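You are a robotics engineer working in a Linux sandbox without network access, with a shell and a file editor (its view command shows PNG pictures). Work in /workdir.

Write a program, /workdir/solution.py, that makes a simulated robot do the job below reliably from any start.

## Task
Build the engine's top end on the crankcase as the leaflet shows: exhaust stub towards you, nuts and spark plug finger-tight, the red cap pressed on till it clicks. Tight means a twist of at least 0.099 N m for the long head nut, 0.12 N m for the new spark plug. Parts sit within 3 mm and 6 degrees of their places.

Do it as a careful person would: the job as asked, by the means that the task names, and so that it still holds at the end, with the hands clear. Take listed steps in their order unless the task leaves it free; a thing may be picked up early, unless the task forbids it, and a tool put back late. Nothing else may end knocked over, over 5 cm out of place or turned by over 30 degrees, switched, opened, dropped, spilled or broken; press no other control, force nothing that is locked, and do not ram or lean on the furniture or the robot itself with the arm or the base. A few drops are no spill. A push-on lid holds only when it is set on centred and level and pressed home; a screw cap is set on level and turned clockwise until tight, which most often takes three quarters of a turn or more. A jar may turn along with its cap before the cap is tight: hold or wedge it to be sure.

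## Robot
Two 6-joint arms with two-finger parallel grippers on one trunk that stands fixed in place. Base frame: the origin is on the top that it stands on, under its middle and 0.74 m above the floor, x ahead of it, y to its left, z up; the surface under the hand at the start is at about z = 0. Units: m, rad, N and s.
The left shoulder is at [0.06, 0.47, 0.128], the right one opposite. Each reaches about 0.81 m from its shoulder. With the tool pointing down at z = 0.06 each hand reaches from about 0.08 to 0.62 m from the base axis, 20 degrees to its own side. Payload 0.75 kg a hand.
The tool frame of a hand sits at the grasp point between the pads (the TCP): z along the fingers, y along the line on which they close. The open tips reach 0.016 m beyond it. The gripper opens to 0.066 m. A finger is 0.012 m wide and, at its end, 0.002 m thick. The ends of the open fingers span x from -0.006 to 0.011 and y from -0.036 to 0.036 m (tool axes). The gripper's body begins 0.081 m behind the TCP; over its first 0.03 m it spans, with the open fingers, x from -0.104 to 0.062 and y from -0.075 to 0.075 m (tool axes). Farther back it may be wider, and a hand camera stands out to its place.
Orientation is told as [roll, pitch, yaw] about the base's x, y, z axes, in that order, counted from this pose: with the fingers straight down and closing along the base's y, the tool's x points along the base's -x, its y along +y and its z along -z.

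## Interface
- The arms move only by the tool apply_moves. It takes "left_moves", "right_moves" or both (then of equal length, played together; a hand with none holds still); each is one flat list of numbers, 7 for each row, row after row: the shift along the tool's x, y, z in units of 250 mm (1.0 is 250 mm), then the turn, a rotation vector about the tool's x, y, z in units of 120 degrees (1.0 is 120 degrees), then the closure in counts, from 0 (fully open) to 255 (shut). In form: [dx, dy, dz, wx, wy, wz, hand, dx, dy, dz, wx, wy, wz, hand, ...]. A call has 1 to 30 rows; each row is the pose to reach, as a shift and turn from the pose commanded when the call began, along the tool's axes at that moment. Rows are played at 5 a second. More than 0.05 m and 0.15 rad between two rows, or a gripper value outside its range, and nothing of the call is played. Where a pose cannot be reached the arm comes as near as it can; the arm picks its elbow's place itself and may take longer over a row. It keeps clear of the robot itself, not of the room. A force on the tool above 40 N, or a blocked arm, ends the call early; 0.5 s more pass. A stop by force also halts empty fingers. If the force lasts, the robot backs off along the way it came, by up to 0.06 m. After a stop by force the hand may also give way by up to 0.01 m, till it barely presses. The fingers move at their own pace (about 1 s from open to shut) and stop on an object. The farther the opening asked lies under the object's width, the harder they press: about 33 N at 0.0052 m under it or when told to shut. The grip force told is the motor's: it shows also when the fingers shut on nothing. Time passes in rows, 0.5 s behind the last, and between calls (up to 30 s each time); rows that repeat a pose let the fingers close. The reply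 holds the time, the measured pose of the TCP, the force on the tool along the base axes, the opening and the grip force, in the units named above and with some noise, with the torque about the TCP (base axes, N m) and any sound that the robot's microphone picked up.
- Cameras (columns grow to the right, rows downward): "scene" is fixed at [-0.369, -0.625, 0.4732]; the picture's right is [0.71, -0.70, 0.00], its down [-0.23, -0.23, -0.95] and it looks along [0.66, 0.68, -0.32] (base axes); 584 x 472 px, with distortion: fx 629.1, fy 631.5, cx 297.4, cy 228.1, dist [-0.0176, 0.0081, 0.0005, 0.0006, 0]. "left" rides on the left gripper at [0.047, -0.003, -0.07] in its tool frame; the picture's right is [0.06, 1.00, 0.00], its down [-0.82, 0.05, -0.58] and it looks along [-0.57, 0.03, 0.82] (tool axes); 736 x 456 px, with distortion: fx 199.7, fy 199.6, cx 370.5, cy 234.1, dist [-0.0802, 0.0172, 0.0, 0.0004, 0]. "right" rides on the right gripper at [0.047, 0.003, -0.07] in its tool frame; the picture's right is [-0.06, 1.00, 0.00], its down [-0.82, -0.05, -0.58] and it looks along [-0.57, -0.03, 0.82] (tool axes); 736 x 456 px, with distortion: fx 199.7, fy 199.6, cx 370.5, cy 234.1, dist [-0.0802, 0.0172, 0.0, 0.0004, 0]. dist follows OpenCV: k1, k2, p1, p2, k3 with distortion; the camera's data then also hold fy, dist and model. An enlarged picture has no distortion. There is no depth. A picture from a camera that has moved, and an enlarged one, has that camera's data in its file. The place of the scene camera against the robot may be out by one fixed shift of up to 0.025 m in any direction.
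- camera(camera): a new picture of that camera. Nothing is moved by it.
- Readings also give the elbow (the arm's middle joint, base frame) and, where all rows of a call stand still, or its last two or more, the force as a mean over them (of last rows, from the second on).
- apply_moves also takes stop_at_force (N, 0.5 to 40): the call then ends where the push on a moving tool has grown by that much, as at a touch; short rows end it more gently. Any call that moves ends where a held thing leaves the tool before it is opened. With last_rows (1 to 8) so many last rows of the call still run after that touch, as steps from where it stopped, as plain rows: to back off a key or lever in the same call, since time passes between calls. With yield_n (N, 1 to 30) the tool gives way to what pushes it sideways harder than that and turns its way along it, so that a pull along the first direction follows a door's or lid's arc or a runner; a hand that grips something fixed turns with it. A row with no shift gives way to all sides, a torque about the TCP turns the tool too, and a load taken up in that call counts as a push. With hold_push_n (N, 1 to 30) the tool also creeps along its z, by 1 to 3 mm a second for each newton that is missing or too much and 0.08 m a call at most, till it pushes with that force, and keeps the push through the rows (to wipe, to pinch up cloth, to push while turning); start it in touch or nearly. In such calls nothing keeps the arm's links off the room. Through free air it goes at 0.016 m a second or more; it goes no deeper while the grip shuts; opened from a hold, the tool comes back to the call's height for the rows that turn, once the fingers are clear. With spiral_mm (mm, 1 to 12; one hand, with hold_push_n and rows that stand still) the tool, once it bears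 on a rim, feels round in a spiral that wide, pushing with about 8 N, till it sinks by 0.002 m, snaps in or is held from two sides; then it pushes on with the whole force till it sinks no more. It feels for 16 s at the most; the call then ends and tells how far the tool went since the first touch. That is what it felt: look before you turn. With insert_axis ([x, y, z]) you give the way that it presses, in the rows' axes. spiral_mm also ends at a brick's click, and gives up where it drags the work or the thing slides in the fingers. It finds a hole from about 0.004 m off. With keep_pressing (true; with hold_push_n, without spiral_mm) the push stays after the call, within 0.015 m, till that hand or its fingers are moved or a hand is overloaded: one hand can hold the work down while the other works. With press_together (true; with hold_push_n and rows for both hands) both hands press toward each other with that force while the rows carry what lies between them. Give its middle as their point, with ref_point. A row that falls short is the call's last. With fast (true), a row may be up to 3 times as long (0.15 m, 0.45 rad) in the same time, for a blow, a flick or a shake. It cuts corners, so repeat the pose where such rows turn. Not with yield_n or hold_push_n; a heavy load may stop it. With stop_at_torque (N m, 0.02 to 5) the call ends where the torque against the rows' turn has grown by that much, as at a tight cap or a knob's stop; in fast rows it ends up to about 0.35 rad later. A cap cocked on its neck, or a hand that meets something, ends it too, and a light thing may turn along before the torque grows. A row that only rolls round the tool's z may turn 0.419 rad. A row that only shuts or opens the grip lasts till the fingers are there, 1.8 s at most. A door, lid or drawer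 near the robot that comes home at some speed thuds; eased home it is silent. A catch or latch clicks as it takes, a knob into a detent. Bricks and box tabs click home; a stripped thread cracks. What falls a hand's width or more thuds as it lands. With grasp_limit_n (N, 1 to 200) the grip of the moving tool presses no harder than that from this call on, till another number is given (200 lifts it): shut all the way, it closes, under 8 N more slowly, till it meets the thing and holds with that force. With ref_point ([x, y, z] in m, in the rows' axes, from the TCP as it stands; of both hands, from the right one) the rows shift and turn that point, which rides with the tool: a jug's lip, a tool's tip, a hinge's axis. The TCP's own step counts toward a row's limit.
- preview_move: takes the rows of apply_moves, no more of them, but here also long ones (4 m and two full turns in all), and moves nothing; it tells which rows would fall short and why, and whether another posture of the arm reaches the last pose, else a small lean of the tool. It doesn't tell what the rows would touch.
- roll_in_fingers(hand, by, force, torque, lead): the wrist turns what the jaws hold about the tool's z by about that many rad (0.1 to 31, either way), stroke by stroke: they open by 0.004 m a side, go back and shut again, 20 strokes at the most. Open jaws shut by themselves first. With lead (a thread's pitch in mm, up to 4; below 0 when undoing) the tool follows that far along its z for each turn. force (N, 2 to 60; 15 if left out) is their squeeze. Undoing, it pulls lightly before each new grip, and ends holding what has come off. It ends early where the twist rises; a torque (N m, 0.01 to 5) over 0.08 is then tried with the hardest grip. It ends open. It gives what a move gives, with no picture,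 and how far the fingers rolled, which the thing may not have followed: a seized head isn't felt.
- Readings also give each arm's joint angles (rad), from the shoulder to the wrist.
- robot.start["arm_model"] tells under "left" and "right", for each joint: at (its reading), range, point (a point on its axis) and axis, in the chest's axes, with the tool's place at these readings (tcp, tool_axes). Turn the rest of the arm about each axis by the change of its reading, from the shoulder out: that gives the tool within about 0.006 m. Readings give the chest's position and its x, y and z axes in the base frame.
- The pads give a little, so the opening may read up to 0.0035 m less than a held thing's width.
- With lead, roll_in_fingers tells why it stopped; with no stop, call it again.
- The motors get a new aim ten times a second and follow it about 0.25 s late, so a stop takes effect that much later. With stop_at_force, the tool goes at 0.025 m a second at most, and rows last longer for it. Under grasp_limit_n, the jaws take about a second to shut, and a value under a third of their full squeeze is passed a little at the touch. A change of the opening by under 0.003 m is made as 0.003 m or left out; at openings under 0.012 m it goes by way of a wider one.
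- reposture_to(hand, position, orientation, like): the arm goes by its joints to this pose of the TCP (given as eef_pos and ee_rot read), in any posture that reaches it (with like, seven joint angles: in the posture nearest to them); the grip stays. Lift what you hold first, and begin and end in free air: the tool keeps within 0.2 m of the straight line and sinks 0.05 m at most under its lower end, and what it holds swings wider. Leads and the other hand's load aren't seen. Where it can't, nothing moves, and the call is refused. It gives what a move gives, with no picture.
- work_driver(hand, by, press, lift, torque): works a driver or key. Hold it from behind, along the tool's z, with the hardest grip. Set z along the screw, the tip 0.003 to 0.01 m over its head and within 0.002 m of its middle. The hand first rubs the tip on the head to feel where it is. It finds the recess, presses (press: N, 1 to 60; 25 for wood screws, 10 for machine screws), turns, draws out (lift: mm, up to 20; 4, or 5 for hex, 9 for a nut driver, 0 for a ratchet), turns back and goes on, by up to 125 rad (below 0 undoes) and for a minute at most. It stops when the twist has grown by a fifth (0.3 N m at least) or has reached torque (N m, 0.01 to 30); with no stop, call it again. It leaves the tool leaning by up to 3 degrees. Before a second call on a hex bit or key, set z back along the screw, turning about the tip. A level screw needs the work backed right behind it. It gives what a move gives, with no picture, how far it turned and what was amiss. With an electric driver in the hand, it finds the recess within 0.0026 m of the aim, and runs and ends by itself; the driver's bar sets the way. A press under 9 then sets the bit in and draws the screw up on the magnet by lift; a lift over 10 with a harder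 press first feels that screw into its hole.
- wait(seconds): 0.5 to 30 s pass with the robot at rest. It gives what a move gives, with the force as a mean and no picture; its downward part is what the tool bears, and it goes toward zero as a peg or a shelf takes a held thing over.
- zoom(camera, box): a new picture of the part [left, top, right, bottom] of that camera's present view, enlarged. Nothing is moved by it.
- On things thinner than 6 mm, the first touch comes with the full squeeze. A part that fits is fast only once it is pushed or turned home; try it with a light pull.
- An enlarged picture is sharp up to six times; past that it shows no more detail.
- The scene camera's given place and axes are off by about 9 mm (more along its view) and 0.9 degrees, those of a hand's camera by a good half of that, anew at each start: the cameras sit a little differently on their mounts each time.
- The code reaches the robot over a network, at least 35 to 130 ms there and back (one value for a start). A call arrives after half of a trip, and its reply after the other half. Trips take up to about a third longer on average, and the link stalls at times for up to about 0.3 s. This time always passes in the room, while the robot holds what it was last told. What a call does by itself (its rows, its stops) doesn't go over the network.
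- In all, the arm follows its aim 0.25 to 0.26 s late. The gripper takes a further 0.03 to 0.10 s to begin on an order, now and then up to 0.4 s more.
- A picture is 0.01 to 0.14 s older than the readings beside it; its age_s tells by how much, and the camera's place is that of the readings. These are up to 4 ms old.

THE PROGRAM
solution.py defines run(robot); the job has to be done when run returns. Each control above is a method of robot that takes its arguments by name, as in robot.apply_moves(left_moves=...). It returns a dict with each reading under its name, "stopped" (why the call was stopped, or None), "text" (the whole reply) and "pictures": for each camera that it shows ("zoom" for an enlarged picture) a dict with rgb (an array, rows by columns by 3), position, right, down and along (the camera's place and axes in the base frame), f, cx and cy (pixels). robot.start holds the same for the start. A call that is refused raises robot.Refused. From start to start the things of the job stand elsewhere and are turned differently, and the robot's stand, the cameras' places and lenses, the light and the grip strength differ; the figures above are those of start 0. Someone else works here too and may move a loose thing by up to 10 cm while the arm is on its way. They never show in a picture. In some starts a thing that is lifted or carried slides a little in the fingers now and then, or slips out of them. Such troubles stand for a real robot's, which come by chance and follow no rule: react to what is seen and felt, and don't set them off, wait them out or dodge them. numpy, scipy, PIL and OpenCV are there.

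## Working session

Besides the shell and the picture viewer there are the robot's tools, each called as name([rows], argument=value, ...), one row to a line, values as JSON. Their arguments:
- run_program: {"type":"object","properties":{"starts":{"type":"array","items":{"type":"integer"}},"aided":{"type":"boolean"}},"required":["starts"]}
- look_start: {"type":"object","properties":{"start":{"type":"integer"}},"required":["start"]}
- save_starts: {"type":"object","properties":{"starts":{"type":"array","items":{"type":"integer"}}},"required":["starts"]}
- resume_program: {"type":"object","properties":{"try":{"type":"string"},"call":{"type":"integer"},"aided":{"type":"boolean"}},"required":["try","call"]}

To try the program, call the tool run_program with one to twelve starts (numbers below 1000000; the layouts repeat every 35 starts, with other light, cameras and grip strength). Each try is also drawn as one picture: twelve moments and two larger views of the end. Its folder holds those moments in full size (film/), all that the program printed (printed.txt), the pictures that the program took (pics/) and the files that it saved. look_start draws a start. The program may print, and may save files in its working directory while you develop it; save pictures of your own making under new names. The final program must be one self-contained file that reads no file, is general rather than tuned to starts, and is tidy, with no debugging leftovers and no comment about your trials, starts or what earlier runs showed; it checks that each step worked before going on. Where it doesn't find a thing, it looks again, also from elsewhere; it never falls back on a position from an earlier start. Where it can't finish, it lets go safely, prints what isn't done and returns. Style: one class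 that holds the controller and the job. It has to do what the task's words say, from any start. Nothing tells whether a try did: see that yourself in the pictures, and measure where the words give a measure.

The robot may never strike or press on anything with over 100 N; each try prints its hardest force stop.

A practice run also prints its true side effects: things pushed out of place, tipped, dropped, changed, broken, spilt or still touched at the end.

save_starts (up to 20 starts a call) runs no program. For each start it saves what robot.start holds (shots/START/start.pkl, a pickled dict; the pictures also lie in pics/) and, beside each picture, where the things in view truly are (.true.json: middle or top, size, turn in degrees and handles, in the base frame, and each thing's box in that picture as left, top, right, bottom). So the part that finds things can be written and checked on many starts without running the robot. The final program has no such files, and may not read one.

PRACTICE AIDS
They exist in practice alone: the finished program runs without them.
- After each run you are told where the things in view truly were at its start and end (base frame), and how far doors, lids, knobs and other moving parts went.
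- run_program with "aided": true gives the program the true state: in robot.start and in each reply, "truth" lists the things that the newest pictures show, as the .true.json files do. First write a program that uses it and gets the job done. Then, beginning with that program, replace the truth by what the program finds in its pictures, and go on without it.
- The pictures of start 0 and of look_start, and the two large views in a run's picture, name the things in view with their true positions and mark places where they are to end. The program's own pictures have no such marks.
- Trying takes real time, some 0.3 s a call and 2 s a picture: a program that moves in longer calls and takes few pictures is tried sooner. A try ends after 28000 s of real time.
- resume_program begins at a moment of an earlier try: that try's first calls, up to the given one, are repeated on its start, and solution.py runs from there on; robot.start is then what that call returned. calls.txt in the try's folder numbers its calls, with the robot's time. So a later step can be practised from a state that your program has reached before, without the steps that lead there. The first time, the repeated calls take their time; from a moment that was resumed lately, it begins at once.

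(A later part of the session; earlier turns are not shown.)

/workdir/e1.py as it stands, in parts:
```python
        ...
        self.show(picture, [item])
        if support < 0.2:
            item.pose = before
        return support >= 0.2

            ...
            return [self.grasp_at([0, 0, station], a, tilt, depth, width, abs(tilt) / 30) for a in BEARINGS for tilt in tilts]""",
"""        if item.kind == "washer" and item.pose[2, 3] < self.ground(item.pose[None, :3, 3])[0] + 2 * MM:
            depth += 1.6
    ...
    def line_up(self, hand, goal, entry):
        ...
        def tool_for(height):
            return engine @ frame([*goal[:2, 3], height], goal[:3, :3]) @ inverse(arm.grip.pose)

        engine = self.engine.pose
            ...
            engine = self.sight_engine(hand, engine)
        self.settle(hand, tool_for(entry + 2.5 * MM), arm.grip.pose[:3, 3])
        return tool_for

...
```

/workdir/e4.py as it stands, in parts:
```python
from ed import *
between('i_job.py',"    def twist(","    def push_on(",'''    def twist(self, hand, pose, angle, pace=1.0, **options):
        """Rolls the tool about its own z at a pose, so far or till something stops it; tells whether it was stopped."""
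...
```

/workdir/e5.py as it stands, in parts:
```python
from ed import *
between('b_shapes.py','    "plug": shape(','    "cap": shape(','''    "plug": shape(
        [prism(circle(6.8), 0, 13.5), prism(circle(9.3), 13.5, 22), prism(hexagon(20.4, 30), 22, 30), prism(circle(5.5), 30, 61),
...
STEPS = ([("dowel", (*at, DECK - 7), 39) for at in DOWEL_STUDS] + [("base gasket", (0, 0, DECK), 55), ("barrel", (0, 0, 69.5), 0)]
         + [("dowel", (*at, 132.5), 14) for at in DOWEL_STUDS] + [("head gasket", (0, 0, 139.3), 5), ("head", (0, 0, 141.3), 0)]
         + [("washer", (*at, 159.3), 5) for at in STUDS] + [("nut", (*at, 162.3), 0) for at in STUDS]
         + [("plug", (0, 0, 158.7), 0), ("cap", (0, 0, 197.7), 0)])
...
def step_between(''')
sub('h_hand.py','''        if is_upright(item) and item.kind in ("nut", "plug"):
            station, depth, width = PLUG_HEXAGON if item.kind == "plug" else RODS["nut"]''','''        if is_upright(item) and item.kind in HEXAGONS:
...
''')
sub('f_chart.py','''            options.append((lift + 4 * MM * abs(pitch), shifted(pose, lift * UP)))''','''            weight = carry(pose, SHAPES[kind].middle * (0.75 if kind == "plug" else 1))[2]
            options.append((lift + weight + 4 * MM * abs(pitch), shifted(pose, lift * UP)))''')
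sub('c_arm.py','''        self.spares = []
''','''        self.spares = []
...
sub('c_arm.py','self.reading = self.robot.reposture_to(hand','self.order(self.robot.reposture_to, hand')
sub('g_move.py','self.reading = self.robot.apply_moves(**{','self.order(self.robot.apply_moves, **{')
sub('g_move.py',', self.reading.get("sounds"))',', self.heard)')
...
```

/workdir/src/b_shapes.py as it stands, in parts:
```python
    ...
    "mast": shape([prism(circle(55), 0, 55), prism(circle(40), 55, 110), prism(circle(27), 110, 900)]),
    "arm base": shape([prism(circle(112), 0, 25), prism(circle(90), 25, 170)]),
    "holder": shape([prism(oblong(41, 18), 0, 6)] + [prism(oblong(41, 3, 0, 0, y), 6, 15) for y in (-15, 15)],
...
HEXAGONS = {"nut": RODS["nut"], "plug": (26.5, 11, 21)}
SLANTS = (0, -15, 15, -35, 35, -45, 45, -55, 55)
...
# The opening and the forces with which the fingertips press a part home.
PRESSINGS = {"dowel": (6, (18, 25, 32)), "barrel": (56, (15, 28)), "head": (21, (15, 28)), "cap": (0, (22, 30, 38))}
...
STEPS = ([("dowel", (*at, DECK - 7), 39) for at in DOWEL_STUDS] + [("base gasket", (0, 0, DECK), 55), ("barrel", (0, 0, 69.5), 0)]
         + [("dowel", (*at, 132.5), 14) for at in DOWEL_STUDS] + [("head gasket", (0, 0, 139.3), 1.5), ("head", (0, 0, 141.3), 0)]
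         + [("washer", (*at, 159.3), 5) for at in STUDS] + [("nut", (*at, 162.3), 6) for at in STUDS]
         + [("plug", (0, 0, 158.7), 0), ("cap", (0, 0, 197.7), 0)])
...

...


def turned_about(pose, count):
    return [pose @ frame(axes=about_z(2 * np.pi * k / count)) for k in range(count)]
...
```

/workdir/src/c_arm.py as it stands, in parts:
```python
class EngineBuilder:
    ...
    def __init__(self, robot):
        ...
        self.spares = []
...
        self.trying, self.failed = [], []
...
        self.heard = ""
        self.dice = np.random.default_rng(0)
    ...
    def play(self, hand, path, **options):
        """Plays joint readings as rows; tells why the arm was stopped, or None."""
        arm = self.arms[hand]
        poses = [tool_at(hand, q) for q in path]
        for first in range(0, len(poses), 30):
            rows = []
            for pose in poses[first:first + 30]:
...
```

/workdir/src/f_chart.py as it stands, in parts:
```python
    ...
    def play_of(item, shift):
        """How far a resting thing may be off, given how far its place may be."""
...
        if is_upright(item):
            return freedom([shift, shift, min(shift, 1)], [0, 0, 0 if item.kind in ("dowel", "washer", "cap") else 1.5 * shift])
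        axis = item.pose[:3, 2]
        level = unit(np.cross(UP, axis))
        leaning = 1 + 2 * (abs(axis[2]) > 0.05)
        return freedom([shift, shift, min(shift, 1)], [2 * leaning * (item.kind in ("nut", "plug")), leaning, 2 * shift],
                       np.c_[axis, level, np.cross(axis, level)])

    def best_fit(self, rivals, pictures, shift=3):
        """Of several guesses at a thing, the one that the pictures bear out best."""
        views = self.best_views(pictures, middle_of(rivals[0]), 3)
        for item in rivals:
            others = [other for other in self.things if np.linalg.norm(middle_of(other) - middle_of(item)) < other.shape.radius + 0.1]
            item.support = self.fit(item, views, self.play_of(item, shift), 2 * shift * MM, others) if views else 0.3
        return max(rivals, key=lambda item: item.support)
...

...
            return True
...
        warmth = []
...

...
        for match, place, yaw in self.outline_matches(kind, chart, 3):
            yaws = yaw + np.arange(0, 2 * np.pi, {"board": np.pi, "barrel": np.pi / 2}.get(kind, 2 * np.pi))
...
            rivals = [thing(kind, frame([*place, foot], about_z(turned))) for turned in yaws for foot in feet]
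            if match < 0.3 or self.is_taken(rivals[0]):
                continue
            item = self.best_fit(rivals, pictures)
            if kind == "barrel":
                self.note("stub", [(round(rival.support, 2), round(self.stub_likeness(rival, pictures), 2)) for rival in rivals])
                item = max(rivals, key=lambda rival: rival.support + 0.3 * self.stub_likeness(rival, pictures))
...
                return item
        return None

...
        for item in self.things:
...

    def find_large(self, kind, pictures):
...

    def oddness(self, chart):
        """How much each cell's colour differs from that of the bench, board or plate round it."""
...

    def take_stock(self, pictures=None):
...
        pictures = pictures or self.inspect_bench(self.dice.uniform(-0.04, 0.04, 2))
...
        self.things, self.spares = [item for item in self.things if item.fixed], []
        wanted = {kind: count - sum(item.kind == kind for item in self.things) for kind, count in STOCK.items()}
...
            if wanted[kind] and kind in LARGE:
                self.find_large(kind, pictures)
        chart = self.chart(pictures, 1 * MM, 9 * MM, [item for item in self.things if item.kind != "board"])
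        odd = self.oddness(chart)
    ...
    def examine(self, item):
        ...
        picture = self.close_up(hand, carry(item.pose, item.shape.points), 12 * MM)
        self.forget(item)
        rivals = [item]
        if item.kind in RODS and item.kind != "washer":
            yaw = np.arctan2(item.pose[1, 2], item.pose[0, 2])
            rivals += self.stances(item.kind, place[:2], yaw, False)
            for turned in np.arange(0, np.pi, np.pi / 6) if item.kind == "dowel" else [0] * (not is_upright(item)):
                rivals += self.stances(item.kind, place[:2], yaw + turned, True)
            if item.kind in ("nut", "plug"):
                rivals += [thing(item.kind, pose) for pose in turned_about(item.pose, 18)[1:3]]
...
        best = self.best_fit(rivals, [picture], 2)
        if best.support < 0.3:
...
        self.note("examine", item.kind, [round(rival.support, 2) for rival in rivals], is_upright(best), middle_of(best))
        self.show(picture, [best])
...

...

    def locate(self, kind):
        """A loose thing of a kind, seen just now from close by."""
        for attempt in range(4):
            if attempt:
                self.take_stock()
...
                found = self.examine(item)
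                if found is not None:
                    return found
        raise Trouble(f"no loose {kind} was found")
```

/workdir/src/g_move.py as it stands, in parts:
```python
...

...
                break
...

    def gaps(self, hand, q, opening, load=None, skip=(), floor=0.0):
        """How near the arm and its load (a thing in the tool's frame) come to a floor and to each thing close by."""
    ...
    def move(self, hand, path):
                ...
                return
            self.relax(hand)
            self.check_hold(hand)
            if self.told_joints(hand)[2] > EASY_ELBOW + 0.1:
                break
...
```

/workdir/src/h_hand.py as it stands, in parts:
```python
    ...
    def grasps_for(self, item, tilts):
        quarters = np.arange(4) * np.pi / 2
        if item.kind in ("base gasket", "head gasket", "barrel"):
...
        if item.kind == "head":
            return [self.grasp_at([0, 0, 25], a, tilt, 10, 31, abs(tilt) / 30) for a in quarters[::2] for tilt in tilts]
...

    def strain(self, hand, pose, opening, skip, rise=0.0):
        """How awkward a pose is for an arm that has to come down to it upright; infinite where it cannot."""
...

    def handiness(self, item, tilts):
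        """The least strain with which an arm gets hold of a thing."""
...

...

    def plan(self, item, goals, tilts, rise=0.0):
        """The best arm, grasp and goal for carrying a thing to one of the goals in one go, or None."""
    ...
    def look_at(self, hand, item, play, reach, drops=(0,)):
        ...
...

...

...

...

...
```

```bash
cd /workdir; cat > e6.py <<'E'
from ed import *
sub('b_shapes.py','shape([prism(circle(120), 0, 30), prism(circle(100), 30, 170)])','shape([prism(circle(112), 0, 25), prism(circle(90), 25, 170)])')
between('b_shapes.py','SLANTS = ','# The opening and the forces','''SLANTS = (0, -15, 15, -35, 35, -45, 45, -55, 55)
SLANTS_LYING = [sign * tilt for tilt in (35, 55, 75, 90, 105, 125, 145) for sign in (1, -1)]
# How each part goes on: its turns that are alike, the fingers' slants on it, the heights at which it meets the engine,
# and how far below each it surely is on.
FITTINGS = {kind: Record(alike=alike, tilts=tilts, entries=np.array(entries) * MM, enough=enough * MM) for kind, alike, tilts, entries, enough in [
    ("dowel", 24, SLANTS[:3], [STUD_TOP], 4.5), ("base gasket", 4, SLANTS, [STUD_TOP], 4.5),
    ("barrel", 1, (0, -10, 10, -18, 18), [STUD_TOP], 4.5), ("head gasket", 4, SLANTS, [STUD_TOP, 146.5], 4),
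    ("head", 2, SLANTS[:5], [STUD_TOP], 4.5), ("washer", 24, SLANTS[:5], [STUD_TOP], 4.5), ("nut", 12, (0, -12, 12), [STUD_TOP], 3),
    ("plug", 12, SLANTS[:1], [171], 3), ("cap", 24, SLANTS, [227.5], 12)]}
''')
sub('b_shapes.py','("head gasket", (0, 0, 139.3), 5)','("head gasket", (0, 0, 139.3), 1.5)')
sub('b_shapes.py','[("nut", (*at, 162.3), 0) for at in STUDS]','[("nut", (*at, 162.3), 6) for at in STUDS]')
sub('b_shapes.py','''def turned_about(''','''def is_askew(item):
    """Whether a large thing is tilted or lies on top of something."""
    return item.kind in LARGE and (item.pose[2, 2] < 0.9999 or item.pose[2, 3] > 0.02)


def turned_about(''')
sub('c_arm.py','''        self.trying, self.failed = [], []
''','''        self.doubts = []
        self.trying, self.failed = [], []
        self.fallen = None
''')

# ---- finder
sub('f_chart.py','''        if is_upright(item):
            return freedom([shift, shift, min(shift, 1)], [0, 0, 0 if''','''        if is_askew(item):
            return freedom([shift] * 3, [1.5 * shift] * 3)
        if is_upright(item):
            return freedom([shift, shift, min(shift, 1)], [0, 0, 0 if''')
between('f_chart.py','    def find_large','    def oddness','''    def has_own_colour(self, item, pictures):
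        """Whether a gasket is seen to be copper or grey, as its kind is; the other things need no such test."""
        if "gasket" not in item.kind:
            return True
        band = carry(item.pose, np.c_[circle(27), np.full(67, 2)] * MM)
        warmth = []
        for picture in self.best_views(pictures, middle_of(item), 3):
            tints = self.tint(sample(picture.rgb, project(picture, band)[None]))[0] - self.arms[picture.hand].bench_tint
            warmth += [*tints @ [1, -1]]
        self.note("warmth", item.kind, np.median(warmth or [0]))
        return bool(warmth) and (np.median(warmth) > 0.45) == (item.kind == "head gasket")

    def find_level(self, kind, pictures):
        """A large thing that stands level on the bench, the board or its holder, or None."""
        raised = 15 * MM * ("gasket" in kind)
        chart = self.chart(pictures, 2 * MM, LARGE[kind][0] * MM + raised, self.things)
        for match, place, yaw in self.outline_matches(kind, chart, 3):
            yaws = yaw + np.arange(0, 2 * np.pi, {"board": np.pi, "barrel": np.pi / 2}.get(kind, 2 * np.pi))
            feet = {raised, self.ground(np.array([[*place, 0]]))[0] * (kind != "board")}
            rivals = [thing(kind, frame([*place, foot], about_z(turned))) for turned in yaws for foot in feet]
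            if match < 0.3 or self.is_taken(rivals[0]):
                continue
            item = self.best_fit(rivals, pictures)
            if kind == "barrel":
                self.note("stub", [(round(rival.support, 2), round(self.stub_likeness(rival, pictures), 2)) for rival in rivals])
                item = max(rivals, key=lambda rival: rival.support + 0.3 * self.stub_likeness(rival, pictures))
            self.note(kind, round(match, 2), round(item.support, 2), item.pose[:3, 3])
            if item.support > 0.25 and self.has_own_colour(item, pictures):
                return item
        return None

    def unexplained_edges(self, picture):
        """The run of those edges in a picture that belong to no known thing, as complex numbers of twice their angle."""
        smooth = cv2.GaussianBlur(np.log(picture.rgb.astype(np.float32) + 14), (0, 0), 1.2)
        doubled = ((np.gradient(smooth, axis=1) + 1j * np.gradient(smooth, axis=0)) ** 2).sum(-1)
        doubled /= np.abs(doubled) + 0.003
        mask = self.unblocked(picture, [])
        for item in self.things:
            if len(item.shape.edges):
                for pixel in project(picture, self.visible_edges(item, picture, self.near(item, picture), 0)[0]):
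                    cv2.circle(mask, pixel.astype(int), 3, 0, -1)
        parts = cv2.GaussianBlur(np.float32(np.stack([doubled.real, doubled.imag], -1) * mask[..., None]), (0, 0), 2.5)
        return np.pad(parts[1:-1, 1:-1], ((1, 1), (1, 1), (0, 0))) @ np.complex64([1, 1j])

    @staticmethod
    def edge_merits(edges, places, turns, pictures, fields):
        """How well edge points, put in each of many poses, run along the edges of the pictures."""
        total, count = np.zeros(len(places)), np.zeros(len(places))
        ends = np.float32(np.r_[edges[:, :3], edges[:, :3] + MM * edges[:, 3:6]].T)
        for picture, field in zip(pictures, fields):
            lens = np.float32([[picture.fx, 0, picture.cx], [0, picture.fy, picture.cy], [0, 0, 1]] @ picture.pose[:3, :3].T)
            seen = ((lens @ turns).reshape(-1, 3) @ ends).reshape(len(places), 3, -1)
            seen += ((places - np.float32(picture.pose[:3, 3])) @ lens.T)[..., None]
            spots, ahead = np.split((seen[:, 0] + 1j * seen[:, 1]) / np.maximum(seen[:, 2], 1e-3), 2, 1)
            columns, rows = np.clip(spots.real, 0, field.shape[1] - 1), np.clip(spots.imag, 0, field.shape[0] - 1)
            found, run = field[(rows + 0.5).astype(int), (columns + 0.5).astype(int)], (ahead - spots) ** 2
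            total -= ((found * run.conj()).real / (np.abs(run) + 0.1)).sum(1)
            count += (found != 0).sum(1)
        return total / (count + len(edges))

    def tumbles(self, kind, place, count):
        """Random places and turns in which a thing may have come to rest after a fall over a place."""
        form, dice = SHAPES[kind], self.dice
        tilts = dice.uniform(0, 1, count) ** 1.5 * np.pi / 2
        turns = Rotation.from_euler("ZYZ", np.c_[dice.uniform(0, 2 * np.pi, count), tilts, dice.uniform(0, 2 * np.pi, count)]).as_matrix()
        middles = np.c_[dice.normal(place[:2], 0.06, (count, 2)), np.zeros(count)]
        tops = np.zeros(count)
        for item in self.things:
            top = carry(item.pose, item.shape.points)[:, 2].max()
            if top < 0.25:
                tops = np.maximum(tops, top * (np.linalg.norm(middles - middle_of(item) * [1, 1, 0], axis=1) < 0.1))
        places = middles - turns @ form.middle
        places[:, 2] = tops * np.maximum(dice.uniform(-0.5, 1.05, count), 0) - (turns[:, 2] @ form.points[::23].T).min(1)
        return np.float32(places), np.float32(turns)

    def find_fallen(self, kind, place, pictures):
        """A large thing in whatever pose it has come to rest after a fall over a place, or None."""
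        pictures = sorted(pictures, key=lambda picture: np.linalg.norm(picture.pose[:2, 3] - place[:2]))[:6]
        fields = [self.unexplained_edges(picture) for picture in pictures]
        edges = SHAPES[kind].edges[SHAPES[kind].edges[:, 6] == 0]
        edges = edges[np.linspace(0, len(edges) - 1, 48).astype(int)]

        def fittest(places, turns, each):
            merits = np.concatenate([self.edge_merits(edges, places[k:k + 2000], turns[k:k + 2000], pictures, fields)
                                     for k in range(0, len(places), 2000)])
            order = np.argsort(-merits)[:20 * each]
            cells = np.rint(np.c_[places[order] / 0.015, turns[order, :, 2] / 0.35])
            order = order[np.sort(np.unique(cells, axis=0, return_index=True)[1])[:each]]
            return places[order], turns[order]

        places, turns = map(np.concatenate, zip(*[fittest(*self.tumbles(kind, place, 50000), 150) for _ in range(12)]))
        for spread, kept in ((5, 400), (3, 150), (2, 40), (1, 12)):
            copies = 90000 // len(places) if spread > 2 else 200
            jolts = self.dice.normal(0, spread, (copies * len(places), 6)) * [0.7 * MM, 0.7 * MM, 1.3 * MM, 0.03, 0.03, 0.025]
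            jolts[::copies] = 0
            places, turns = fittest(np.float32(np.repeat(places, copies, 0) + jolts[:, :3]),
                                    np.float32(Rotation.from_rotvec(jolts[:, 3:]).as_matrix() @ np.repeat(turns, copies, 0)), kept)
        rivals = [thing(kind, frame(at, Rotation.from_matrix(axes).as_matrix())) for at, axes in zip(places, turns)]
        for item in rivals:
            self.best_fit([item], pictures, 2)
        self.note("fallen", [(round(item.support, 2), *middle_of(item).round(3), item.pose[2, 2].round(2)) for item in rivals[:6]])
        rivals = sorted((item for item in rivals if item.support > 0.25), key=lambda item: -item.support)
        return next((item for item in rivals if self.has_own_colour(item, pictures)), None)

    def find_large(self, kind, pictures):
        item = self.find_level(kind, pictures)
        if self.fallen is not None and self.fallen.kind == kind:
            askew = self.find_fallen(kind, middle_of(self.fallen), pictures)
            if askew is not None and (item is None or askew.support > item.support + 0.06):
                item = askew
        if item is not None:
            self.things.append(item)
            if "gasket" in kind and item.pose[2, 3] > 12 * MM and not is_askew(item):
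                holders = [thing("holder", item.pose @ frame(-15 * MM * UP, about_z(yaw))) for yaw in (0, np.pi / 2)]
                self.things.append(self.best_fit(holders, pictures, 1))

''')
between('f_chart.py','    def take_stock','        chart = self.chart(pictures, 1 * MM','''    def take_stock(self, pictures=None):
        """Finds all loose things anew, and last of its size one that has fallen."""
        pictures = pictures or self.inspect_bench(self.dice.uniform(-0.04, 0.04, 2))
        if self.fallen is not None:
            pictures += [self.look_down(self.hover_over(middle_of(self.fallen)[:2] + aside)) for aside in circle(0.06)[::8]]
        self.things, self.spares = [item for item in self.things if item.fixed], []
        wanted = {kind: count - sum(item.kind == kind for item in self.things) for kind, count in STOCK.items()}
        for kind in sorted(STOCK, key=lambda kind: self.fallen is not None and self.fallen.kind == kind):
            if wanted[kind] and kind in LARGE:
                self.find_large(kind, pictures)
''')
sub('f_chart.py','''        best = self.best_fit(rivals, [picture], 2)
''','''        poses = [rival.pose for rival in rivals]
        best = self.best_fit(rivals, [picture], 2)
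        if best.support < 0.3:
            best = self.best_fit([thing(item.kind, pose) for pose in poses], [picture], 4)
        best.merit = item.merit
''')
between('f_chart.py','    def locate',None,'''    def trust(self, item):
        """How well a thing was seen, less the times that it could not be taken up there."""
        return item.merit - 0.25 * sum(np.linalg.norm(middle_of(item) - place) < 0.012 for place in self.doubts)

    def locate(self, kind):
        """A loose thing of a kind, seen just now from close by."""
        for attempt in range(4):
            if attempt:
                self.take_stock()
            loose = [item for item in self.things + self.spares if item.kind == kind and not item.fixed]
            for item in sorted(loose, key=self.trust, reverse=True)[:5 if attempt else 1]:
                self.spares = [other for other in self.spares if other is not item]
                found = self.examine(item)
                if found is not None:
                    return found
        raise Trouble(f"no loose {kind} was found")

''')

# ---- moving
sub('g_move.py','''    def gaps(self''','''    def within_reach(self, hand, pose, point):
        """The pose, leaned a little about a point of its frame where the arm would else be all but straight."""
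        pivot = carry(pose, point)
        axis = unit(np.cross(UP, shoulder_of(hand) - pivot))
        for angle in np.arange(0, 0.056, 0.005):
            leaned = frame(pivot, turn(axis * angle)) @ frame(-pivot) @ pose
            if self.joints_for(hand, leaned)[2] > JOINT_LOW[2] + 0.1:
                break
        return leaned

    def gaps(self''')
sub('g_move.py','''            self.relax(hand)
            if self.told_joints(hand)[2] > EASY''','''            self.relax(hand)
            self.check_hold(hand)
            if self.told_joints(hand)[2] > EASY''')
E
python e6.py
cat > e7.py <<'E'
from ed import *
between('h_hand.py','        if item.kind in ("base gasket", "head gasket", "barrel"):','        if item.kind == "head":','''        if item.kind in ("base gasket", "head gasket", "barrel"):
            radius, height, depths, width = (30, 62, [8], 21.5) if item.kind == "barrel" else (29.5, 1, [13, 15.5], 17)
            return [self.grasp_at([radius * np.cos(a), radius * np.sin(a), height], a + b, tilt, depth, width, abs(tilt) / 30 + depth - depths[0])
                    for a in quarters for b in quarters[1::2] for tilt in tilts for depth in depths]
''')
between('h_hand.py','        if item.kind == "washer" and item.pose','    def strain','''        if is_upright(item):
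            return [self.grasp_at([0, 0, station], a, tilt, depth + less, width, abs(tilt) / 30 + 2 * less)
                    for a in BEARINGS for tilt in tilts for less in (0, 1.6)[:1 + (item.kind == "washer")]]
        top = np.arctan2(item.pose[2, 1], item.pose[2, 0])
        holds = [(station, width + 2 * (item.kind == "nut"), 0)] + [(55, 11, 2), (18, 18.6, 1)] * (item.kind == "plug" and 90 in tilts)
        grasps = [self.grasp_at([0, 0, station], top + roll + np.pi * (tilt < 0), tilt, depth + less, width, cost + 4 * abs(roll) + less / 3)
                  for station, width, cost in holds for roll in (0, -0.25, 0.25) for less in (0, 2) for tilt in tilts if abs(tilt) > 30]
        if 90 in tilts and item.kind != "plug":
            length = 2 * item.shape.middle[2] / MM
            grasps += [self.grasp_at([0, 0, length / 2], top + roll, 90, depth + less, length, 1 + abs(roll) + less / 3, spin=spin)
                       for roll in (0, -0.25, 0.25, -0.5, 0.5, -0.75, 0.75) for less in (0, 2) for spin in quarters[1::2]]
        return grasps

''')
between('h_hand.py','    def handiness','    def plan','''    def handiness(self, item, tilts):
        """The least strain with which an arm gets hold of a thing."""
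        options = [(grasp.cost + self.strain(hand, item.pose @ grasp.pose, grasp.opening, [item]), hand, grasp)
                   for hand in SIDE for grasp in self.grasps_for(item, tilts)]
        return next((cost for cost, hand, grasp in sorted(options, key=lambda option: option[0])
                     if cost < np.inf and self.shaft(hand, item.pose @ grasp.pose, grasp.opening, skip=[item])), np.inf)

    def attempt(self, hand, pose):
        """Notes the posture that is tried next, so that another is chosen where it fails."""
        self.trying = [(hand, self.joints_for(hand, pose))]

''')
sub('h_hand.py','''        if not self.holds(hand):
            raise Trouble(f"the {self.arms''','''        if self.arms[hand].held is not None and not self.holds(hand):
            raise Trouble(f"the {self.arms''')
between('h_hand.py','    def pick(','        self.look_at(hand, item, self.play_of(item, 1), 2 * MM)','''    def pick(self, item, option):
        hand, grasp, arm = option.hand, option.grasp, self.arms[option.hand]
        item.pose = option.start
        way = item.pose[:3, 2] if item.kind in LARGE else UP

        def just_clear():
            pose = item.pose @ grasp.pose
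            return shifted(pose, way * (((carry(item.pose, item.shape.points) - carry(pose, [0, 0, 16 * MM])) @ way).max() + 6 * MM))

        self.attempt(hand, item.pose @ grasp.pose)
        self.set_opening(hand, grasp.opening)
        self.travel(hand, self.free_air_over(hand, just_clear())[-1])
        if not self.look_at(hand, item, self.play_of(item, 3), 7 * MM):
            raise Trouble(f"the {item.kind} is no longer where it was")
        self.glide(hand, just_clear())
        if not self.look_at(hand, item, self.play_of(item, 1.5), 4 * MM):
            raise Trouble(f"the {item.kind} is no longer where it was")
        self.settle(hand, just_clear(), sideways=1.2 * MM, upwards=2.5 * MM, tilt=0.02, tries=3)
        self.glide(hand, shifted(item.pose @ grasp.pose, 1 * MM * way))
        self.settle(hand, item.pose @ grasp.pose, [0, 0, 10 * MM], sideways=0.7 * MM, upwards=0.7 * MM)
        if (item.pose @ grasp.pose @ [0, 0, 16 * MM, 1])[2] > carry(item.pose, item.shape.points)[:, 2].max() - 2.6 * MM:
            self.press(hand, shifted(item.pose @ grasp.pose, -2 * MM * UP), [0, 0, 16 * MM], 3)
''')
sub('h_hand.py','''        self.forget(item)
        arm.held, arm.grip, arm.width, arm.origin = item, thing(item.kind, grip), grasp.width, item.pose
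''','''        self.forget(item)
        for other in self.things:
            other.fixed |= other.kind == "holder" and np.linalg.norm(middle_of(other) - middle_of(item)) < 0.02
        arm.held, arm.grip, arm.width = item, thing(item.kind, grip), grasp.width
        arm.origin = None if is_askew(item) else item.pose
        if self.fallen is not None and self.fallen.kind == item.kind:
            self.fallen = None
''')
sub('h_hand.py','''        arm = self.arms[hand]
        self.travel(hand, self.free_air_over(hand, goal @ inverse(arm.grip.pose))[-1])
''','''        arm = self.arms[hand]
        self.attempt(hand, goal @ inverse(arm.grip.pose))
        self.travel(hand, self.free_air_over(hand, goal @ inverse(arm.grip.pose))[-1])
''')
sub('h_hand.py','''goal[:3, :3]), np.inf
        self.rise(hand)
''','''goal[:3, :3]), 2.0
        self.rise(hand)

    def put_back(self, hand):
        """Sets a held thing down where it was taken from or, if it lay askew there, level on a free spot."""
        arm = self.arms[hand]
        goals = [arm.origin] if arm.origin is not None else [frame([*spot, 0], about_z(yaw))
                                                             for spot in self.free_spots(arm.held) for yaw in BEARINGS[::2]]
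        self.set_down(hand, min(goals, key=lambda goal: self.strain(hand, shifted(goal, 3 * MM * UP) @ inverse(arm.grip.pose), arm.width, [])))
''')
between('h_hand.py','    def shift_lying',None,'''    def shift(self, item):
        """The best way to move a small thing, upright or lying as it is, to where it is easy to take, or None."""
        lying, options = not is_upright(item), []
        roll = lying * np.arctan2(item.pose[2, 1], -item.pose[2, 0])
        for spot in self.free_spots(item):
            if np.linalg.norm(spot - self.engine.pose[:2, 3]) > 0.19 and sum(map(bool, options)) < 3:
                self.forget(item)
                laid = [self.resting(item.kind, spot, yaw, lying, roll) for yaw in BEARINGS[::2]]
                goals = [other.pose for other in laid if not lying or self.handiness(other, (-45, 45)) < 4.5]
                self.things.append(item)
                options.append(goals and self.plan(item, goals, SLANTS_LYING if lying else SLANTS))
        return min(filter(None, options), key=lambda option: option.cost, default=None)

    def fetch(self, kind, goals, tilts, rise):
        """Takes up a thing of a kind so that it can be brought to one of the goals; tells the hand and the goal."""
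        for attempt in range(4):
            item = self.locate(kind)
            self.doubts.append(middle_of(item))
            direct = self.plan(item, goals, tilts, rise)
            relay = None if direct and (direct.cost < 7 + 5 * ("gasket" in kind) or attempt) else self.relay(item, goals, tilts, rise)
            if direct and (relay is None or direct.cost < relay.cost + 2):
                self.pick(item, direct)
                self.doubts.pop()
                return direct.hand, direct.goal
            if kind in RODS and (relay is None or relay.cost > 12 and not attempt):
                shift = self.shift(item)
                relay = shift if shift and (relay is None or shift.cost + 5 < relay.cost) else relay
            if relay is None:
                raise Trouble(f"no arm gets at the {kind}")
            self.pick(item, relay)
            self.doubts.pop()
            self.set_down(relay.hand, relay.goal)
        raise Trouble(f"the {kind} could not be brought within reach")

    def shut_in(self, item):
        """Whether the barrel and the head, once on the engine, would make a small thing much harder to get at."""
        tilts, before = SLANTS if is_upright(item) else SLANTS_LYING, self.things
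        self.things = before + [thing(kind, self.engine.pose @ frame(np.array(seat) * MM)) for kind, seat, _ in STEPS if kind in ("barrel", "head")]
        later = self.handiness(item, tilts)
        self.things = before
        self.note("  shut in?", item.kind, round(later, 1), later > 6 and round(self.handiness(item, tilts), 1))
        return later > 6 and later > self.handiness(item, tilts) + 1.5

    def clear_corners(self):
        """Moves aside the small things that the engine would shut in as it grows."""
        for item in self.things[:]:
            near = np.linalg.norm((middle_of(item) - self.engine.pose[:3, 3])[:2]) < 0.18
            if item.kind in RODS and not item.fixed and near and self.trust(item) > item.merit - 0.6 and self.shut_in(item):
                item = self.examine(item)
                option = item and self.shift(item)
                if option:
                    self.doubts.append(middle_of(item))
                    self.pick(item, option)
                    self.set_down(option.hand, option.goal)
''')
sub('h_hand.py','''        spots = np.array([(x, y, 0.005) for x in''','''        spots = np.array([(x, y, 0.005) for x in''')

# ---- job
sub('i_job.py','''            return engine @ frame([*goal[:2, 3], height], goal[:3, :3]) @ inverse(arm.grip.pose)
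''','''            pose = engine @ frame([*goal[:2, 3], height], goal[:3, :3]) @ inverse(arm.grip.pose)
            return self.within_reach(hand, pose, arm.grip.pose[:3, 3])
''')
sub('i_job.py','''        engine = self.engine.pose
        self.travel(hand, self.lookout''','''        engine = self.engine.pose
        self.attempt(hand, tool_for(entry))
        self.travel(hand, self.lookout''')
sub('i_job.py','''        self.settle(hand, tool_for(entry + 2.5 * MM), arm.grip.pose[:3, 3])
        return tool_for''','''        return tool_for''')
between('i_job.py','    def lower(','        self.check_hold(hand)\n        step.part = self.let_go','''    def lower(self, hand, pose):
        """Lowers the held part by a short way in one step of the joints; tells how far from the pose it stays."""
        foot = self.arms[hand].grip.pose[:3, 3]
        self.step_joints(hand, self.correction(hand, pose, foot, np.array([0.5, 0.5, 1, 12, 12, 12]) * MM)[1], False)
        self.check_hold(hand)
        miss = carry(self.tool(hand), foot) - carry(pose, foot)
        self.note("lowered", (miss * 1e3).round(1), self.reading[hand + "_ft_force"])
        return miss

    def thread_on(self, hand, tool_for, entry):
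        """Gets the held part past a height at which it meets the engine, trying round about where it bears on something."""
        arm = self.arms[hand]
        enough = FITTINGS[arm.held.kind].enough
        for k in range(9):
            aside = np.array([np.cos(2.4 * k), np.sin(2.4 * k), 0]) * 0.9 * MM * np.sqrt(k)
            if k or self.in_hand(hand).pose[2, 3] > entry + 0.01:
                self.glide(hand, shifted(tool_for(entry + 7 * MM), aside))
            if k in (3, 6):
                self.look_in_hand(hand)
            if self.settle(hand, shifted(tool_for(entry + 2.7 * MM), aside), arm.grip.pose[:3, 3]) < 5:
                for depth in enough + np.array([3, 7]) * MM:
                    miss = self.lower(hand, shifted(tool_for(entry - depth), aside))
                    if depth - miss[2] > enough and np.linalg.norm(miss[:2]) < 5 * MM:
                        return
        raise Trouble(f"the {arm.held.kind} does not go on")

    def put_on(self, step):
        """Fetches a step's part and leaves it on the engine; tells the hand, which is still round it."""
        fitting, height = FITTINGS[step.kind], step.seat[2] + step.clear
        goals = turned_about(self.engine.pose @ frame([*step.seat[:2], height]), fitting.alike)
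        hand, goal = self.fetch(step.kind, goals, fitting.tilts, fitting.entries[0] + 3 * MM - height)
        arm = self.arms[hand]
        if step.kind == "plug":
            goal = goal @ frame(axes=about_z(self.joints_for(hand, goal @ inverse(arm.grip.pose))[5] + STROKE - 0.2))
        goal = inverse(self.engine.pose) @ goal
        tool_for = self.line_up(hand, goal, fitting.entries[0])
        for entry in fitting.entries:
            self.thread_on(hand, tool_for, entry)
        self.heard = ""
        if step.kind == "plug":
            self.twist(hand, self.tool(hand), STROKE)
        elif not step.clear:
            for force in (6, 14, 20, 26, 32) if step.kind == "cap" else (4,):
                if not self.has_clicked():
                    self.press(hand, tool_for(height), arm.grip.pose[:3, 3], force)
        elif self.in_hand(hand).pose[2, 3] > height + 3 * MM:
            self.follow(hand, self.line_to(hand, tool_for(height)))
''')
sub('i_job.py','''        found = self.look_at(hand, seen, freedom([0.7, 0.7, 3], [1, 1, 0.3]), 4 * MM, (0, -5))
''','''        found = self.look_at(hand, seen, freedom([0.7, 0.7, 3], [1, 1, 6 if part.kind in TORQUES else 0.3]), 4 * MM, (0, -5))
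        found = found and seen.support > (0.35 if part.kind in RODS else 0.25)
''')
sub('h_hand.py','''        support, item.pose = max(fits, key=lambda fit: fit[0])''','''        item.support, item.pose = max(fits, key=lambda fit: fit[0])''')
sub('h_hand.py','''        if support < 0.2:
            item.pose = before
        return support >= 0.2''','''        if item.support < 0.2:
            item.pose = before
        return item.support >= 0.2''')
sub('i_job.py','''        self.forget(step.part)
        step.part = None
        raise Trouble(f"the {step.kind} is not on the engine")''','''        self.forget(step.part)
        self.fallen, step.part = step.part, None
        raise Trouble(f"the {step.kind} is not in its place on the engine")''')
sub('i_job.py','''        self.set_opening(hand, opening + 10 * MM)
        self.travel(hand, path[0])''','''        self.attempt(hand, pose)
        self.set_opening(hand, opening + 10 * MM)
        self.travel(hand, path[0])''')
sub('i_job.py','''        self.anchor(hand, self.aim_for(hand, self.joints_for(hand, pose), 0))
        self.settle(hand, pose, [0, 0, depth''','''        pose = self.within_reach(hand, pose, [0, 0, depth * MM])
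        self.anchor(hand, self.aim_for(hand, self.joints_for(hand, pose), 0))
        self.settle(hand, pose, [0, 0, depth''')
sub('i_job.py','''            option = self.plan(part, [part.pose], (0,))''','''            option = self.plan(part, [part.pose], FITTINGS[part.kind].tilts)''')
between('i_job.py','        height = self.check_seat(hand, step)\n        if not self.has','    def get_ready','''        height = self.check_seat(hand, step)
        if step.kind == "head gasket" and height > 2.5 * MM:
            step.part.pose, step.part.fixed, step.part = shifted(step.part.pose, height * UP), False, None
            raise Trouble("the head gasket hangs on a dowel")
        if not self.has_clicked() if step.kind == "cap" else step.kind in PRESSINGS and height > 1.8 * MM:
            self.press_home(step.part)

    def follow_up_slip(self, step):
        """Sees whether a part that slipped has come to lie in its place; otherwise everything is looked over anew."""
        part, self.slipped = self.slipped, None
        seats = turned_about(self.engine.pose @ frame(step.seat), FITTINGS[step.kind].alike)
        seat = min(seats, key=lambda seat: np.linalg.norm(step_between(seat, part.pose)[3:]))
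        if part.kind == step.kind and np.linalg.norm((part.pose - seat)[:2, 3]) < 0.012:
            step.part = thing(step.kind, shifted(seat, 5 * MM * UP * (step.kind in TORQUES)), fixed=True)
            self.things.append(step.part)
        else:
            self.fallen = part
            self.take_stock()

    def recover(self):
        """Gets both hands empty and into free air."""
        for hand, arm in self.arms.items():
            self.relax(hand)
            if not self.holds(hand):
                if arm.held is not None:
                    self.slipped = self.in_hand(hand)
                arm.held = arm.grip = None
                if arm.closure == 255:
                    self.set_opening(hand, self.opening(hand) + 10 * MM)
            self.rise(hand)
        for hand, arm in self.arms.items():
            if arm.held is not None:
                self.put_back(hand)

    def persist(self, action, *arguments):
        """Tries an action up to eight times, clearing the hands between tries."""
        self.failed = []
        for attempt in range(8):
            try:
                self.trying = []
                if attempt:
                    self.recover()
                return action(*arguments)
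            except (Trouble, self.robot.Refused) as trouble:
                self.note("TROUBLE", trouble)
                self.failed += self.trying
                if attempt == 7:
                    raise

''')
sub('i_job.py','''    def do_step(self, step):
''','''    def do_step(self, step):
        if self.slipped is not None:
            self.follow_up_slip(step)
        if step.kind == "barrel" and step.part is None and self.fallen is None:
            self.clear_corners()
''')
sub('c_arm.py','self.fallen = None','self.slipped = self.fallen = None')
E
python e7.py; ./build.sh; python -c "import core"; cat > off.py <<'E'
"""offline planning world from the found layouts"""
from dev import *
import agg
class Sim(Off):
    verbose=False
    def __init__(s,layout):
        super().__init__('024_start14','s6');s.failed=[];s.doubts=[];s.log=[];s.fallen=s.slipped=None
        for a in s.arms.values(): a.held=a.grip=None;a.errors=a.errors*0
        s.things=pickle.load(open(f'/workdir/v/world{layout}.pkl','rb'))
        for t in s.things:
            if t.kind in SHAPES: t.shape=SHAPES[t.kind]
        s.engine=[t for t in s.things if t.kind=='crankcase'][0]
    def note(s,*a):
        if s.verbose: print(*a)
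    def opening(s,hand): return s.gap
    def locate(s,kind): return s.target
    def examine(s,item): s.log.append('clear %s %s'%(item.kind,middle_of(item)[:2].round(3)));return item
    def pick(s,item,o):
        item.pose=o.start;a=s.arms[o.hand];s.gap=o.grasp.width;s.forget(item)
        a.held,a.grip=item,thing(item.kind,inverse(o.grasp.pose));s.log.append((o.hand[0],round(o.cost,1)))
        try: s.route(o.hand,s.free_air_over(o.hand,o.start@o.grasp.pose)[-1],s.free_air_over(o.hand,o.goal@o.grasp.pose)[-1])
        except Trouble as e: s.log.append(str(e))
    def set_down(s,hand,goal):
        a=s.arms[hand];a.held.pose=goal;s.things.append(a.held);a.held=a.grip=None
    def seat(s,k,item=None):
        kind,seat,clear=STEPS[k]
        if item is None: item=next((t for t in s.things if t.kind==kind and not t.fixed),None)
        if item is not None: s.forget(item)
        s.things.append(thing(kind,s.engine.pose@frame(np.array(seat)*MM),fixed=True))
    def trial(s,k,item):
        kind,seat,clear=STEPS[k];f=FITTINGS[kind];s.log=[];s.target=item;h=(seat[2]+clear)*MM;pose=item.pose
        if kind=='barrel': s.clear_corners()
        goals=turned_about(s.engine.pose@frame([seat[0]*MM,seat[1]*MM,h]),f.alike)
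        try:
            hand,_=s.fetch(kind,goals,f.tilts,f.entries[0]+3*MM-h)
            s.arms[hand].held=s.arms[hand].grip=None;s.things.append(item)
        except Trouble as e: s.log.append('FAIL '+str(e))
        item.pose=pose
        return s.log
E
sed -i 's/b.attempt(k,it)/b.trial(k,it)/' an47.py
(python an47.py 0 > v/o0.txt 2>&1 &); timeout 560 python an47.py 1 > v/o1.txt 2>&1; sleep 10; cat v/o0.txt v/o1.txt | sed 's/np.float64//g; s/no arm gets at the//g' | cut -c1-330
```

```text
1 [0.297 0.071] 26 []
3 [0.298 0.024] 37 []
5 [ 0.299 -0.032] 25 []
7 [0.237 0.022] 43 [(3, 'barrel', 0.324, 0.196, ['clear nut [ 0.135 -0.005]', ('r', 6.8), 'clear nut [0.176 0.135]', ('l', 7.2), ('l', 0.7)])]
9 [ 0.293 -0.026] 36 [(3, 'barrel', 0.438, -0.032, ['clear nut [ 0.223 -0.007]', ('r', 9.3), ('r', 1.6)])]
11 [ 0.293 -0.03 ] 25 []
13 [ 0.294 -0.032] 40 [(15, 'nut', 0.155, -0.069, [('l', 5.0), 'no clear way for the left arm', ('l', 4.7), ('r', 1.1)])]
15 [ 0.292 -0.033] 31 []
17 [ 0.298 -0.027] 35 []
22 [0.247 0.016] 32 [(3, 'barrel', 0.376, 0.051, ['clear nut [0.157 0.046]', ('l', 5.4), ('l', 1.1)])]
26 [0.295 0.172] 38 [(1, 'dowel', 0.341, -0.481, ['FAIL  dowel'])]
33 [0.251 0.021] 44 []
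2 [ 0.308 -0.03 ] 34 []
4 [0.296 0.073] 34 []
6 [ 0.297 -0.025] 39 []
8 [0.25  0.022] 39 [(3, 'barrel', 0.335, 0.211, ['clear plug [ 0.184 -0.009]', ('r', 5.3), ('l', 0.7)]), (5, 'dowel', 0.401, -0.248, ['FAIL  dowel'])]
10 [0.292 0.019] 37 [(3, 'barrel', 0.416, 0.153, ['clear nut [0.361 0.02 ]', ('l', 11.2), ('l', 1.2)])]
12 [ 0.247 -0.03 ] 49 []
14 [0.246 0.022] 40 [(3, 'barrel', 0.355, 0.19, ['clear dowel [0.181 0.087]', ('l', 5.4), ('l', 0.7)])]
16 [0.299 0.068] 43 []
18 [0.295 0.069] 42 []
23 [0.293 0.068] 62 []
29 [0.294 0.075] 35 []
```

```bash
cd /workdir; ls runs/027_start3/*.pkl runs/027_start8/*.pkl; cat > an59.py <<'E'
from off import *
for run,ids,kind,place,upto in (('027_start3',range(141,159),'head gasket',[.264,.075,.2],6),('027_start8',range(75,93),'base gasket',[.197,.272,.18],2)):
    b=Off(run,'ready');b.failed=[];b.doubts=[];b.slipped=None;b.dice=np.random.default_rng(0)
    for t in b.things:
        if t.kind in SHAPES: t.shape=SHAPES[t.kind]
        t.fixed|=t.kind=='holder' and min(np.linalg.norm(middle_of(t)-middle_of(g)) for g in b.things if g.kind in (kind,'base gasket'))<.02
    for k in range(upto): b.things.append(thing(STEPS[k][0],b.engine.pose@frame(np.array(STEPS[k][1])*MM),fixed=True))
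    P=list(pics(run,ids).values());b.fallen=thing(kind,frame(place));b.things=[t for t in b.things if t.fixed]
    for kd in ['board','barrel','head','head gasket','base gasket']:
        if kd!=kind and not any(t.kind==kd for t in b.things): b.find_large(kd,P)
    t0=time.time();b.find_large(kind,P);it=[t for t in b.things if t.kind==kind][0];print(run,round(time.time()-t0,1),it.support,middle_of(it),it.pose[:3,2])
    grid([overlay(b,p,[it],b.things,crop=300) for p in b.best_views(P,middle_of(it),4)],4,f'v/f{upto}.png')
grid([cv2.imread(f'v/f{k}.png')[...,::-1] for k in (6,2)],1,'v/a.png')
E
python an59.py 2>&1 | sed 's/np.float64//g' | cut -c1-330
```

```text
runs/027_start3/calls.pkl
runs/027_start8/calls.pkl
Traceback (most recent call last):
  File "/workdir/an59.py", line 3, in <module>
    b=Off(run,'ready');b.failed=[];b.doubts=[];b.slipped=None;b.dice=np.random.default_rng(0)
  File "/workdir/dev.py", line 54, in __init__
    s.__dict__.update(pickle.load(open(f'/workdir/runs/{run}/state_{name}.pkl','rb')))
                                  ~~~~^^^^^^^^^^^^^^^^^^^^^^^^^^^^^^^^^^^^^^^^^^^^^^
FileNotFoundError: [Errno 2] No such file or directory: '/workdir/runs/027_start3/state_ready.pkl'
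```

```bash
cd /workdir; python - <<'E'
s=open('an59.py').read()
i=s.index("    b=Off(run");j=s.index("    for k in range(upto)")
s=s[:i]+"""    b=Sim(3);b.verbose=True;b.dice=np.random.default_rng(0);S=list(pics(run,range(1,31)).values())
    for h in SIDE: b.learn_bench_tint(h,S)
    P=list(pics(run,range(31,49)).values());b.find_fixtures(P);b.verbose=False;b.take_stock(P);b.verbose=True
    for t in b.things: t.fixed|=t.kind=='holder' and min(np.linalg.norm(middle_of(t)-middle_of(g)) for g in b.things if g.kind in (kind,'base gasket'))<.02
"""+s[j:]
open('an59.py','w').write(s)
E
python an59.py 2>&1 | sed 's/np.float64//g' | cut -c1-330
```

```text
engine 0.36267443524372556 [0.2985 0.0229 0.    ] -0.005401418997522121
board 0.83 0.55 [ 0.3433 -0.1743 -0.0011]
head 0.52 0.49 [ 0.1584 -0.021  -0.002 ]
fallen [(0.62, 0.482, 0.133, 0.051, 0.24), (0.68, 0.484, 0.13, 0.055, 0.23), (0.9, 0.483, 0.125, 0.049, 0.24), (0.61, 0.486, 0.139, 0.035, 0.24), (0.9, 0.482, 0.125, 0.053, 0.24), (0.91, 0.486, 0.127, 0.036, 0.24)]
warmth head gasket 0.11723141372203827
warmth head gasket 0.12338165938854218
warmth head gasket 0.12004236876964569
warmth head gasket 0.1363549679517746
warmth head gasket 0.1068144217133522
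warmth head gasket 0.11746124923229218
Traceback (most recent call last):
  File "/workdir/an59.py", line 11, in <module>
    t0=time.time();b.find_large(kind,P);it=[t for t in b.things if t.kind==kind][0];print(run,round(time.time()-t0,1),it.support,middle_of(it),it.pose[:3,2])
                                           ~~~~~~~~~~~~~~~~~~~~~~~~~~~~~~~~~~~~~^^^
IndexError: list index out of range
```

```bash
cd /workdir; cat > an60.py <<'E'
from dev import *
ims=[]
for run,ids,at in (('027_start3',range(141,159),[.27,.06,.13]),('027_start8',range(75,93),[.183,.309,.01])):
    P=list(pics(run,ids).values());at=np.array(at)
    for p in sorted(P,key=lambda p:np.linalg.norm(p.pose[:2,3]-at[:2]))[:4]:
        u=project(p,at);k=.9*np.linalg.norm(p.pose[:3,3]-at)/.25;ims.append(label(cv2.warpAffine(p.rgb,np.array([[k,0,150-k*u[0]],[0,k,150-k*u[1]]]),(300,300)),p.id))
grid(ims,4,'v/a.png')
E
python an60.py
```

```text
(no output)
```

View /workdir/v/a.png

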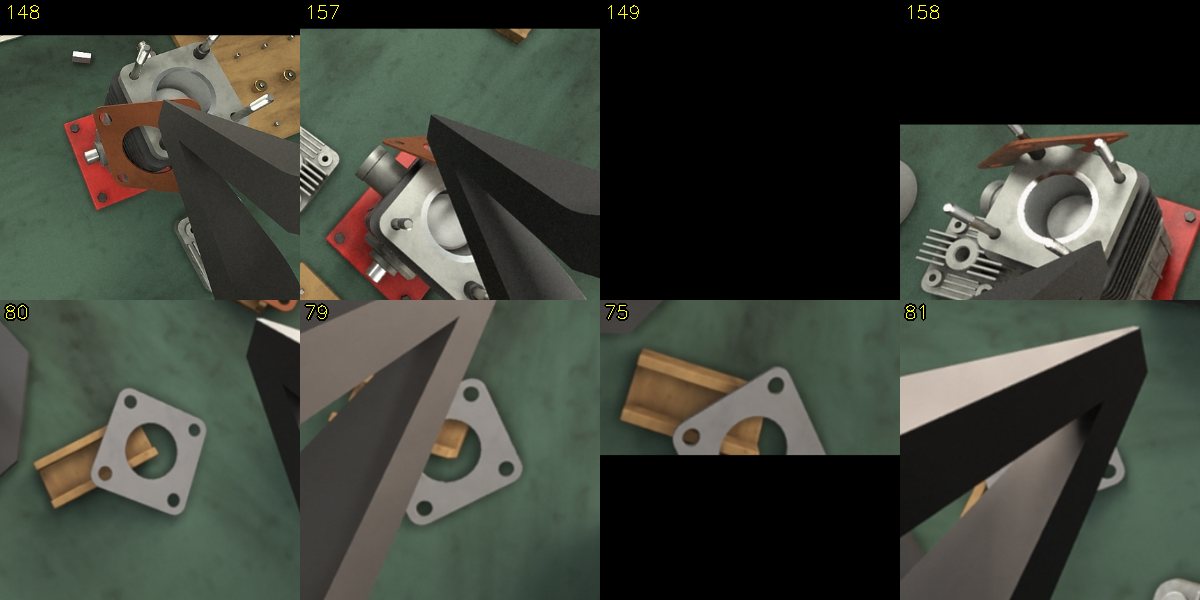

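```bash
cd /workdir; cat > e6.py <<'E'
from ed import *
sub('f_chart.py','''        mask = self.unblocked(picture, [])
        for item in self.things:''','''        mask = self.unblocked(picture, [item for item in self.things if item.shape.height > 0.19 or item.kind == "arm base"])
        for item in self.things:''')
sub('f_chart.py','''        rivals = sorted((item for item in rivals if item.support > 0.25), key=lambda item: -item.support)
        return next((item for item in rivals if self.has_own_colour(item, pictures)), None)
''','''        for item in sorted(rivals, key=lambda item: -item.support):
            edges = carry(item.pose, item.shape.edges[:, :3])
            depths = np.min([edges[:, 2]] + [distance_to(other, edges) for other in self.things], 0)
            if item.support > 0.25 and np.mean(depths < -4 * MM) < 0.06 and self.has_own_colour(item, pictures):
                return item
        return None
''')
sub('f_chart.py','''        pictures = sorted(pictures, key=lambda picture: np.linalg.norm(picture.pose[:2, 3] - place[:2]))[:6]''','''        pictures = sorted(pictures, key=lambda picture: np.linalg.norm(picture.pose[:2, 3] - place[:2]))[:7]''')
sub('f_chart.py','for aside in circle(0.06)[::8]]','for aside in circle(0.075)[::5]]')
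E
python e6.py; ./build.sh; python an59.py 2>&1 | sed 's/np.float64//g' | cut -c1-300 | grep -E "fallen|027|warmth|Error"
cat > an61.py <<'E'
from off import *
b=Sim(13)
for k in range(15): b.seat(k)
it=min((t for t in b.things if t.kind=='nut' and not t.fixed),key=lambda t:np.linalg.norm(middle_of(t)[:2]-[.155,-.069]))
o=b.shift(it);b.verbose=True;b.gap=o.grasp.width;b.forget(it);b.arms[o.hand].grip=thing('nut',inverse(o.grasp.pose))
print(o.hand,o.goal[:3,3]);
for T in (o.start,o.goal): p=b.free_air_over(o.hand,T@o.grasp.pose);print(p[-1],b.true_tool(o.hand,p[-1])[:3,2:].T)
E
python an61.py
```

```text
fallen [(0.67, 0.371, 0.039, 0.192, 0.37), (0.62, 0.357, 0.032, 0.153, 0.37), (0.63, 0.374, 0.035, 0.189, 0.35), (0.46, 0.37, 0.031, 0.186, 0.38), (0.75, 0.381, 0.027, 0.119, 0.2), (0.56, 0.367, 0.028, 0.182, 0.37)]
warmth head gasket 0.6551857143640518
027_start3 10.2 0.7622997625966792 [0.3792 0.0298 0.1118] [-0.9795 -0.0122  0.2012]
warmth head gasket 0.9534931480884552
fallen [(0.66, 0.183, 0.308, 0.013, 0.97), (0.66, 0.183, 0.308, 0.013, 0.97), (0.67, 0.183, 0.308, 0.014, 0.97), (0.66, 0.183, 0.308, 0.014, 0.97), (0.64, 0.183, 0.308, 0.012, 0.97), (0.65, 0.183, 0.308, 0.013, 0.97)]
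warmth base gasket 0.112643763422966
027_start8 11.2 0.6689388240803936 [0.1826 0.3084 0.0137] [ 0.153  -0.2065  0.9664]
left [0.068  0.12   0.0065]
[-1.3941  0.7325  0.852   0.0062  1.5412  2.1293] [[ 0.0089 -0.0145 -0.9999]
 [ 0.1576 -0.0696  0.1069]]
[-1.5064  0.0474  1.9288 -0.0003  1.1611  1.6353] [[ 0.     -0.0043 -1.    ]
 [ 0.0825  0.1201  0.1065]]
```

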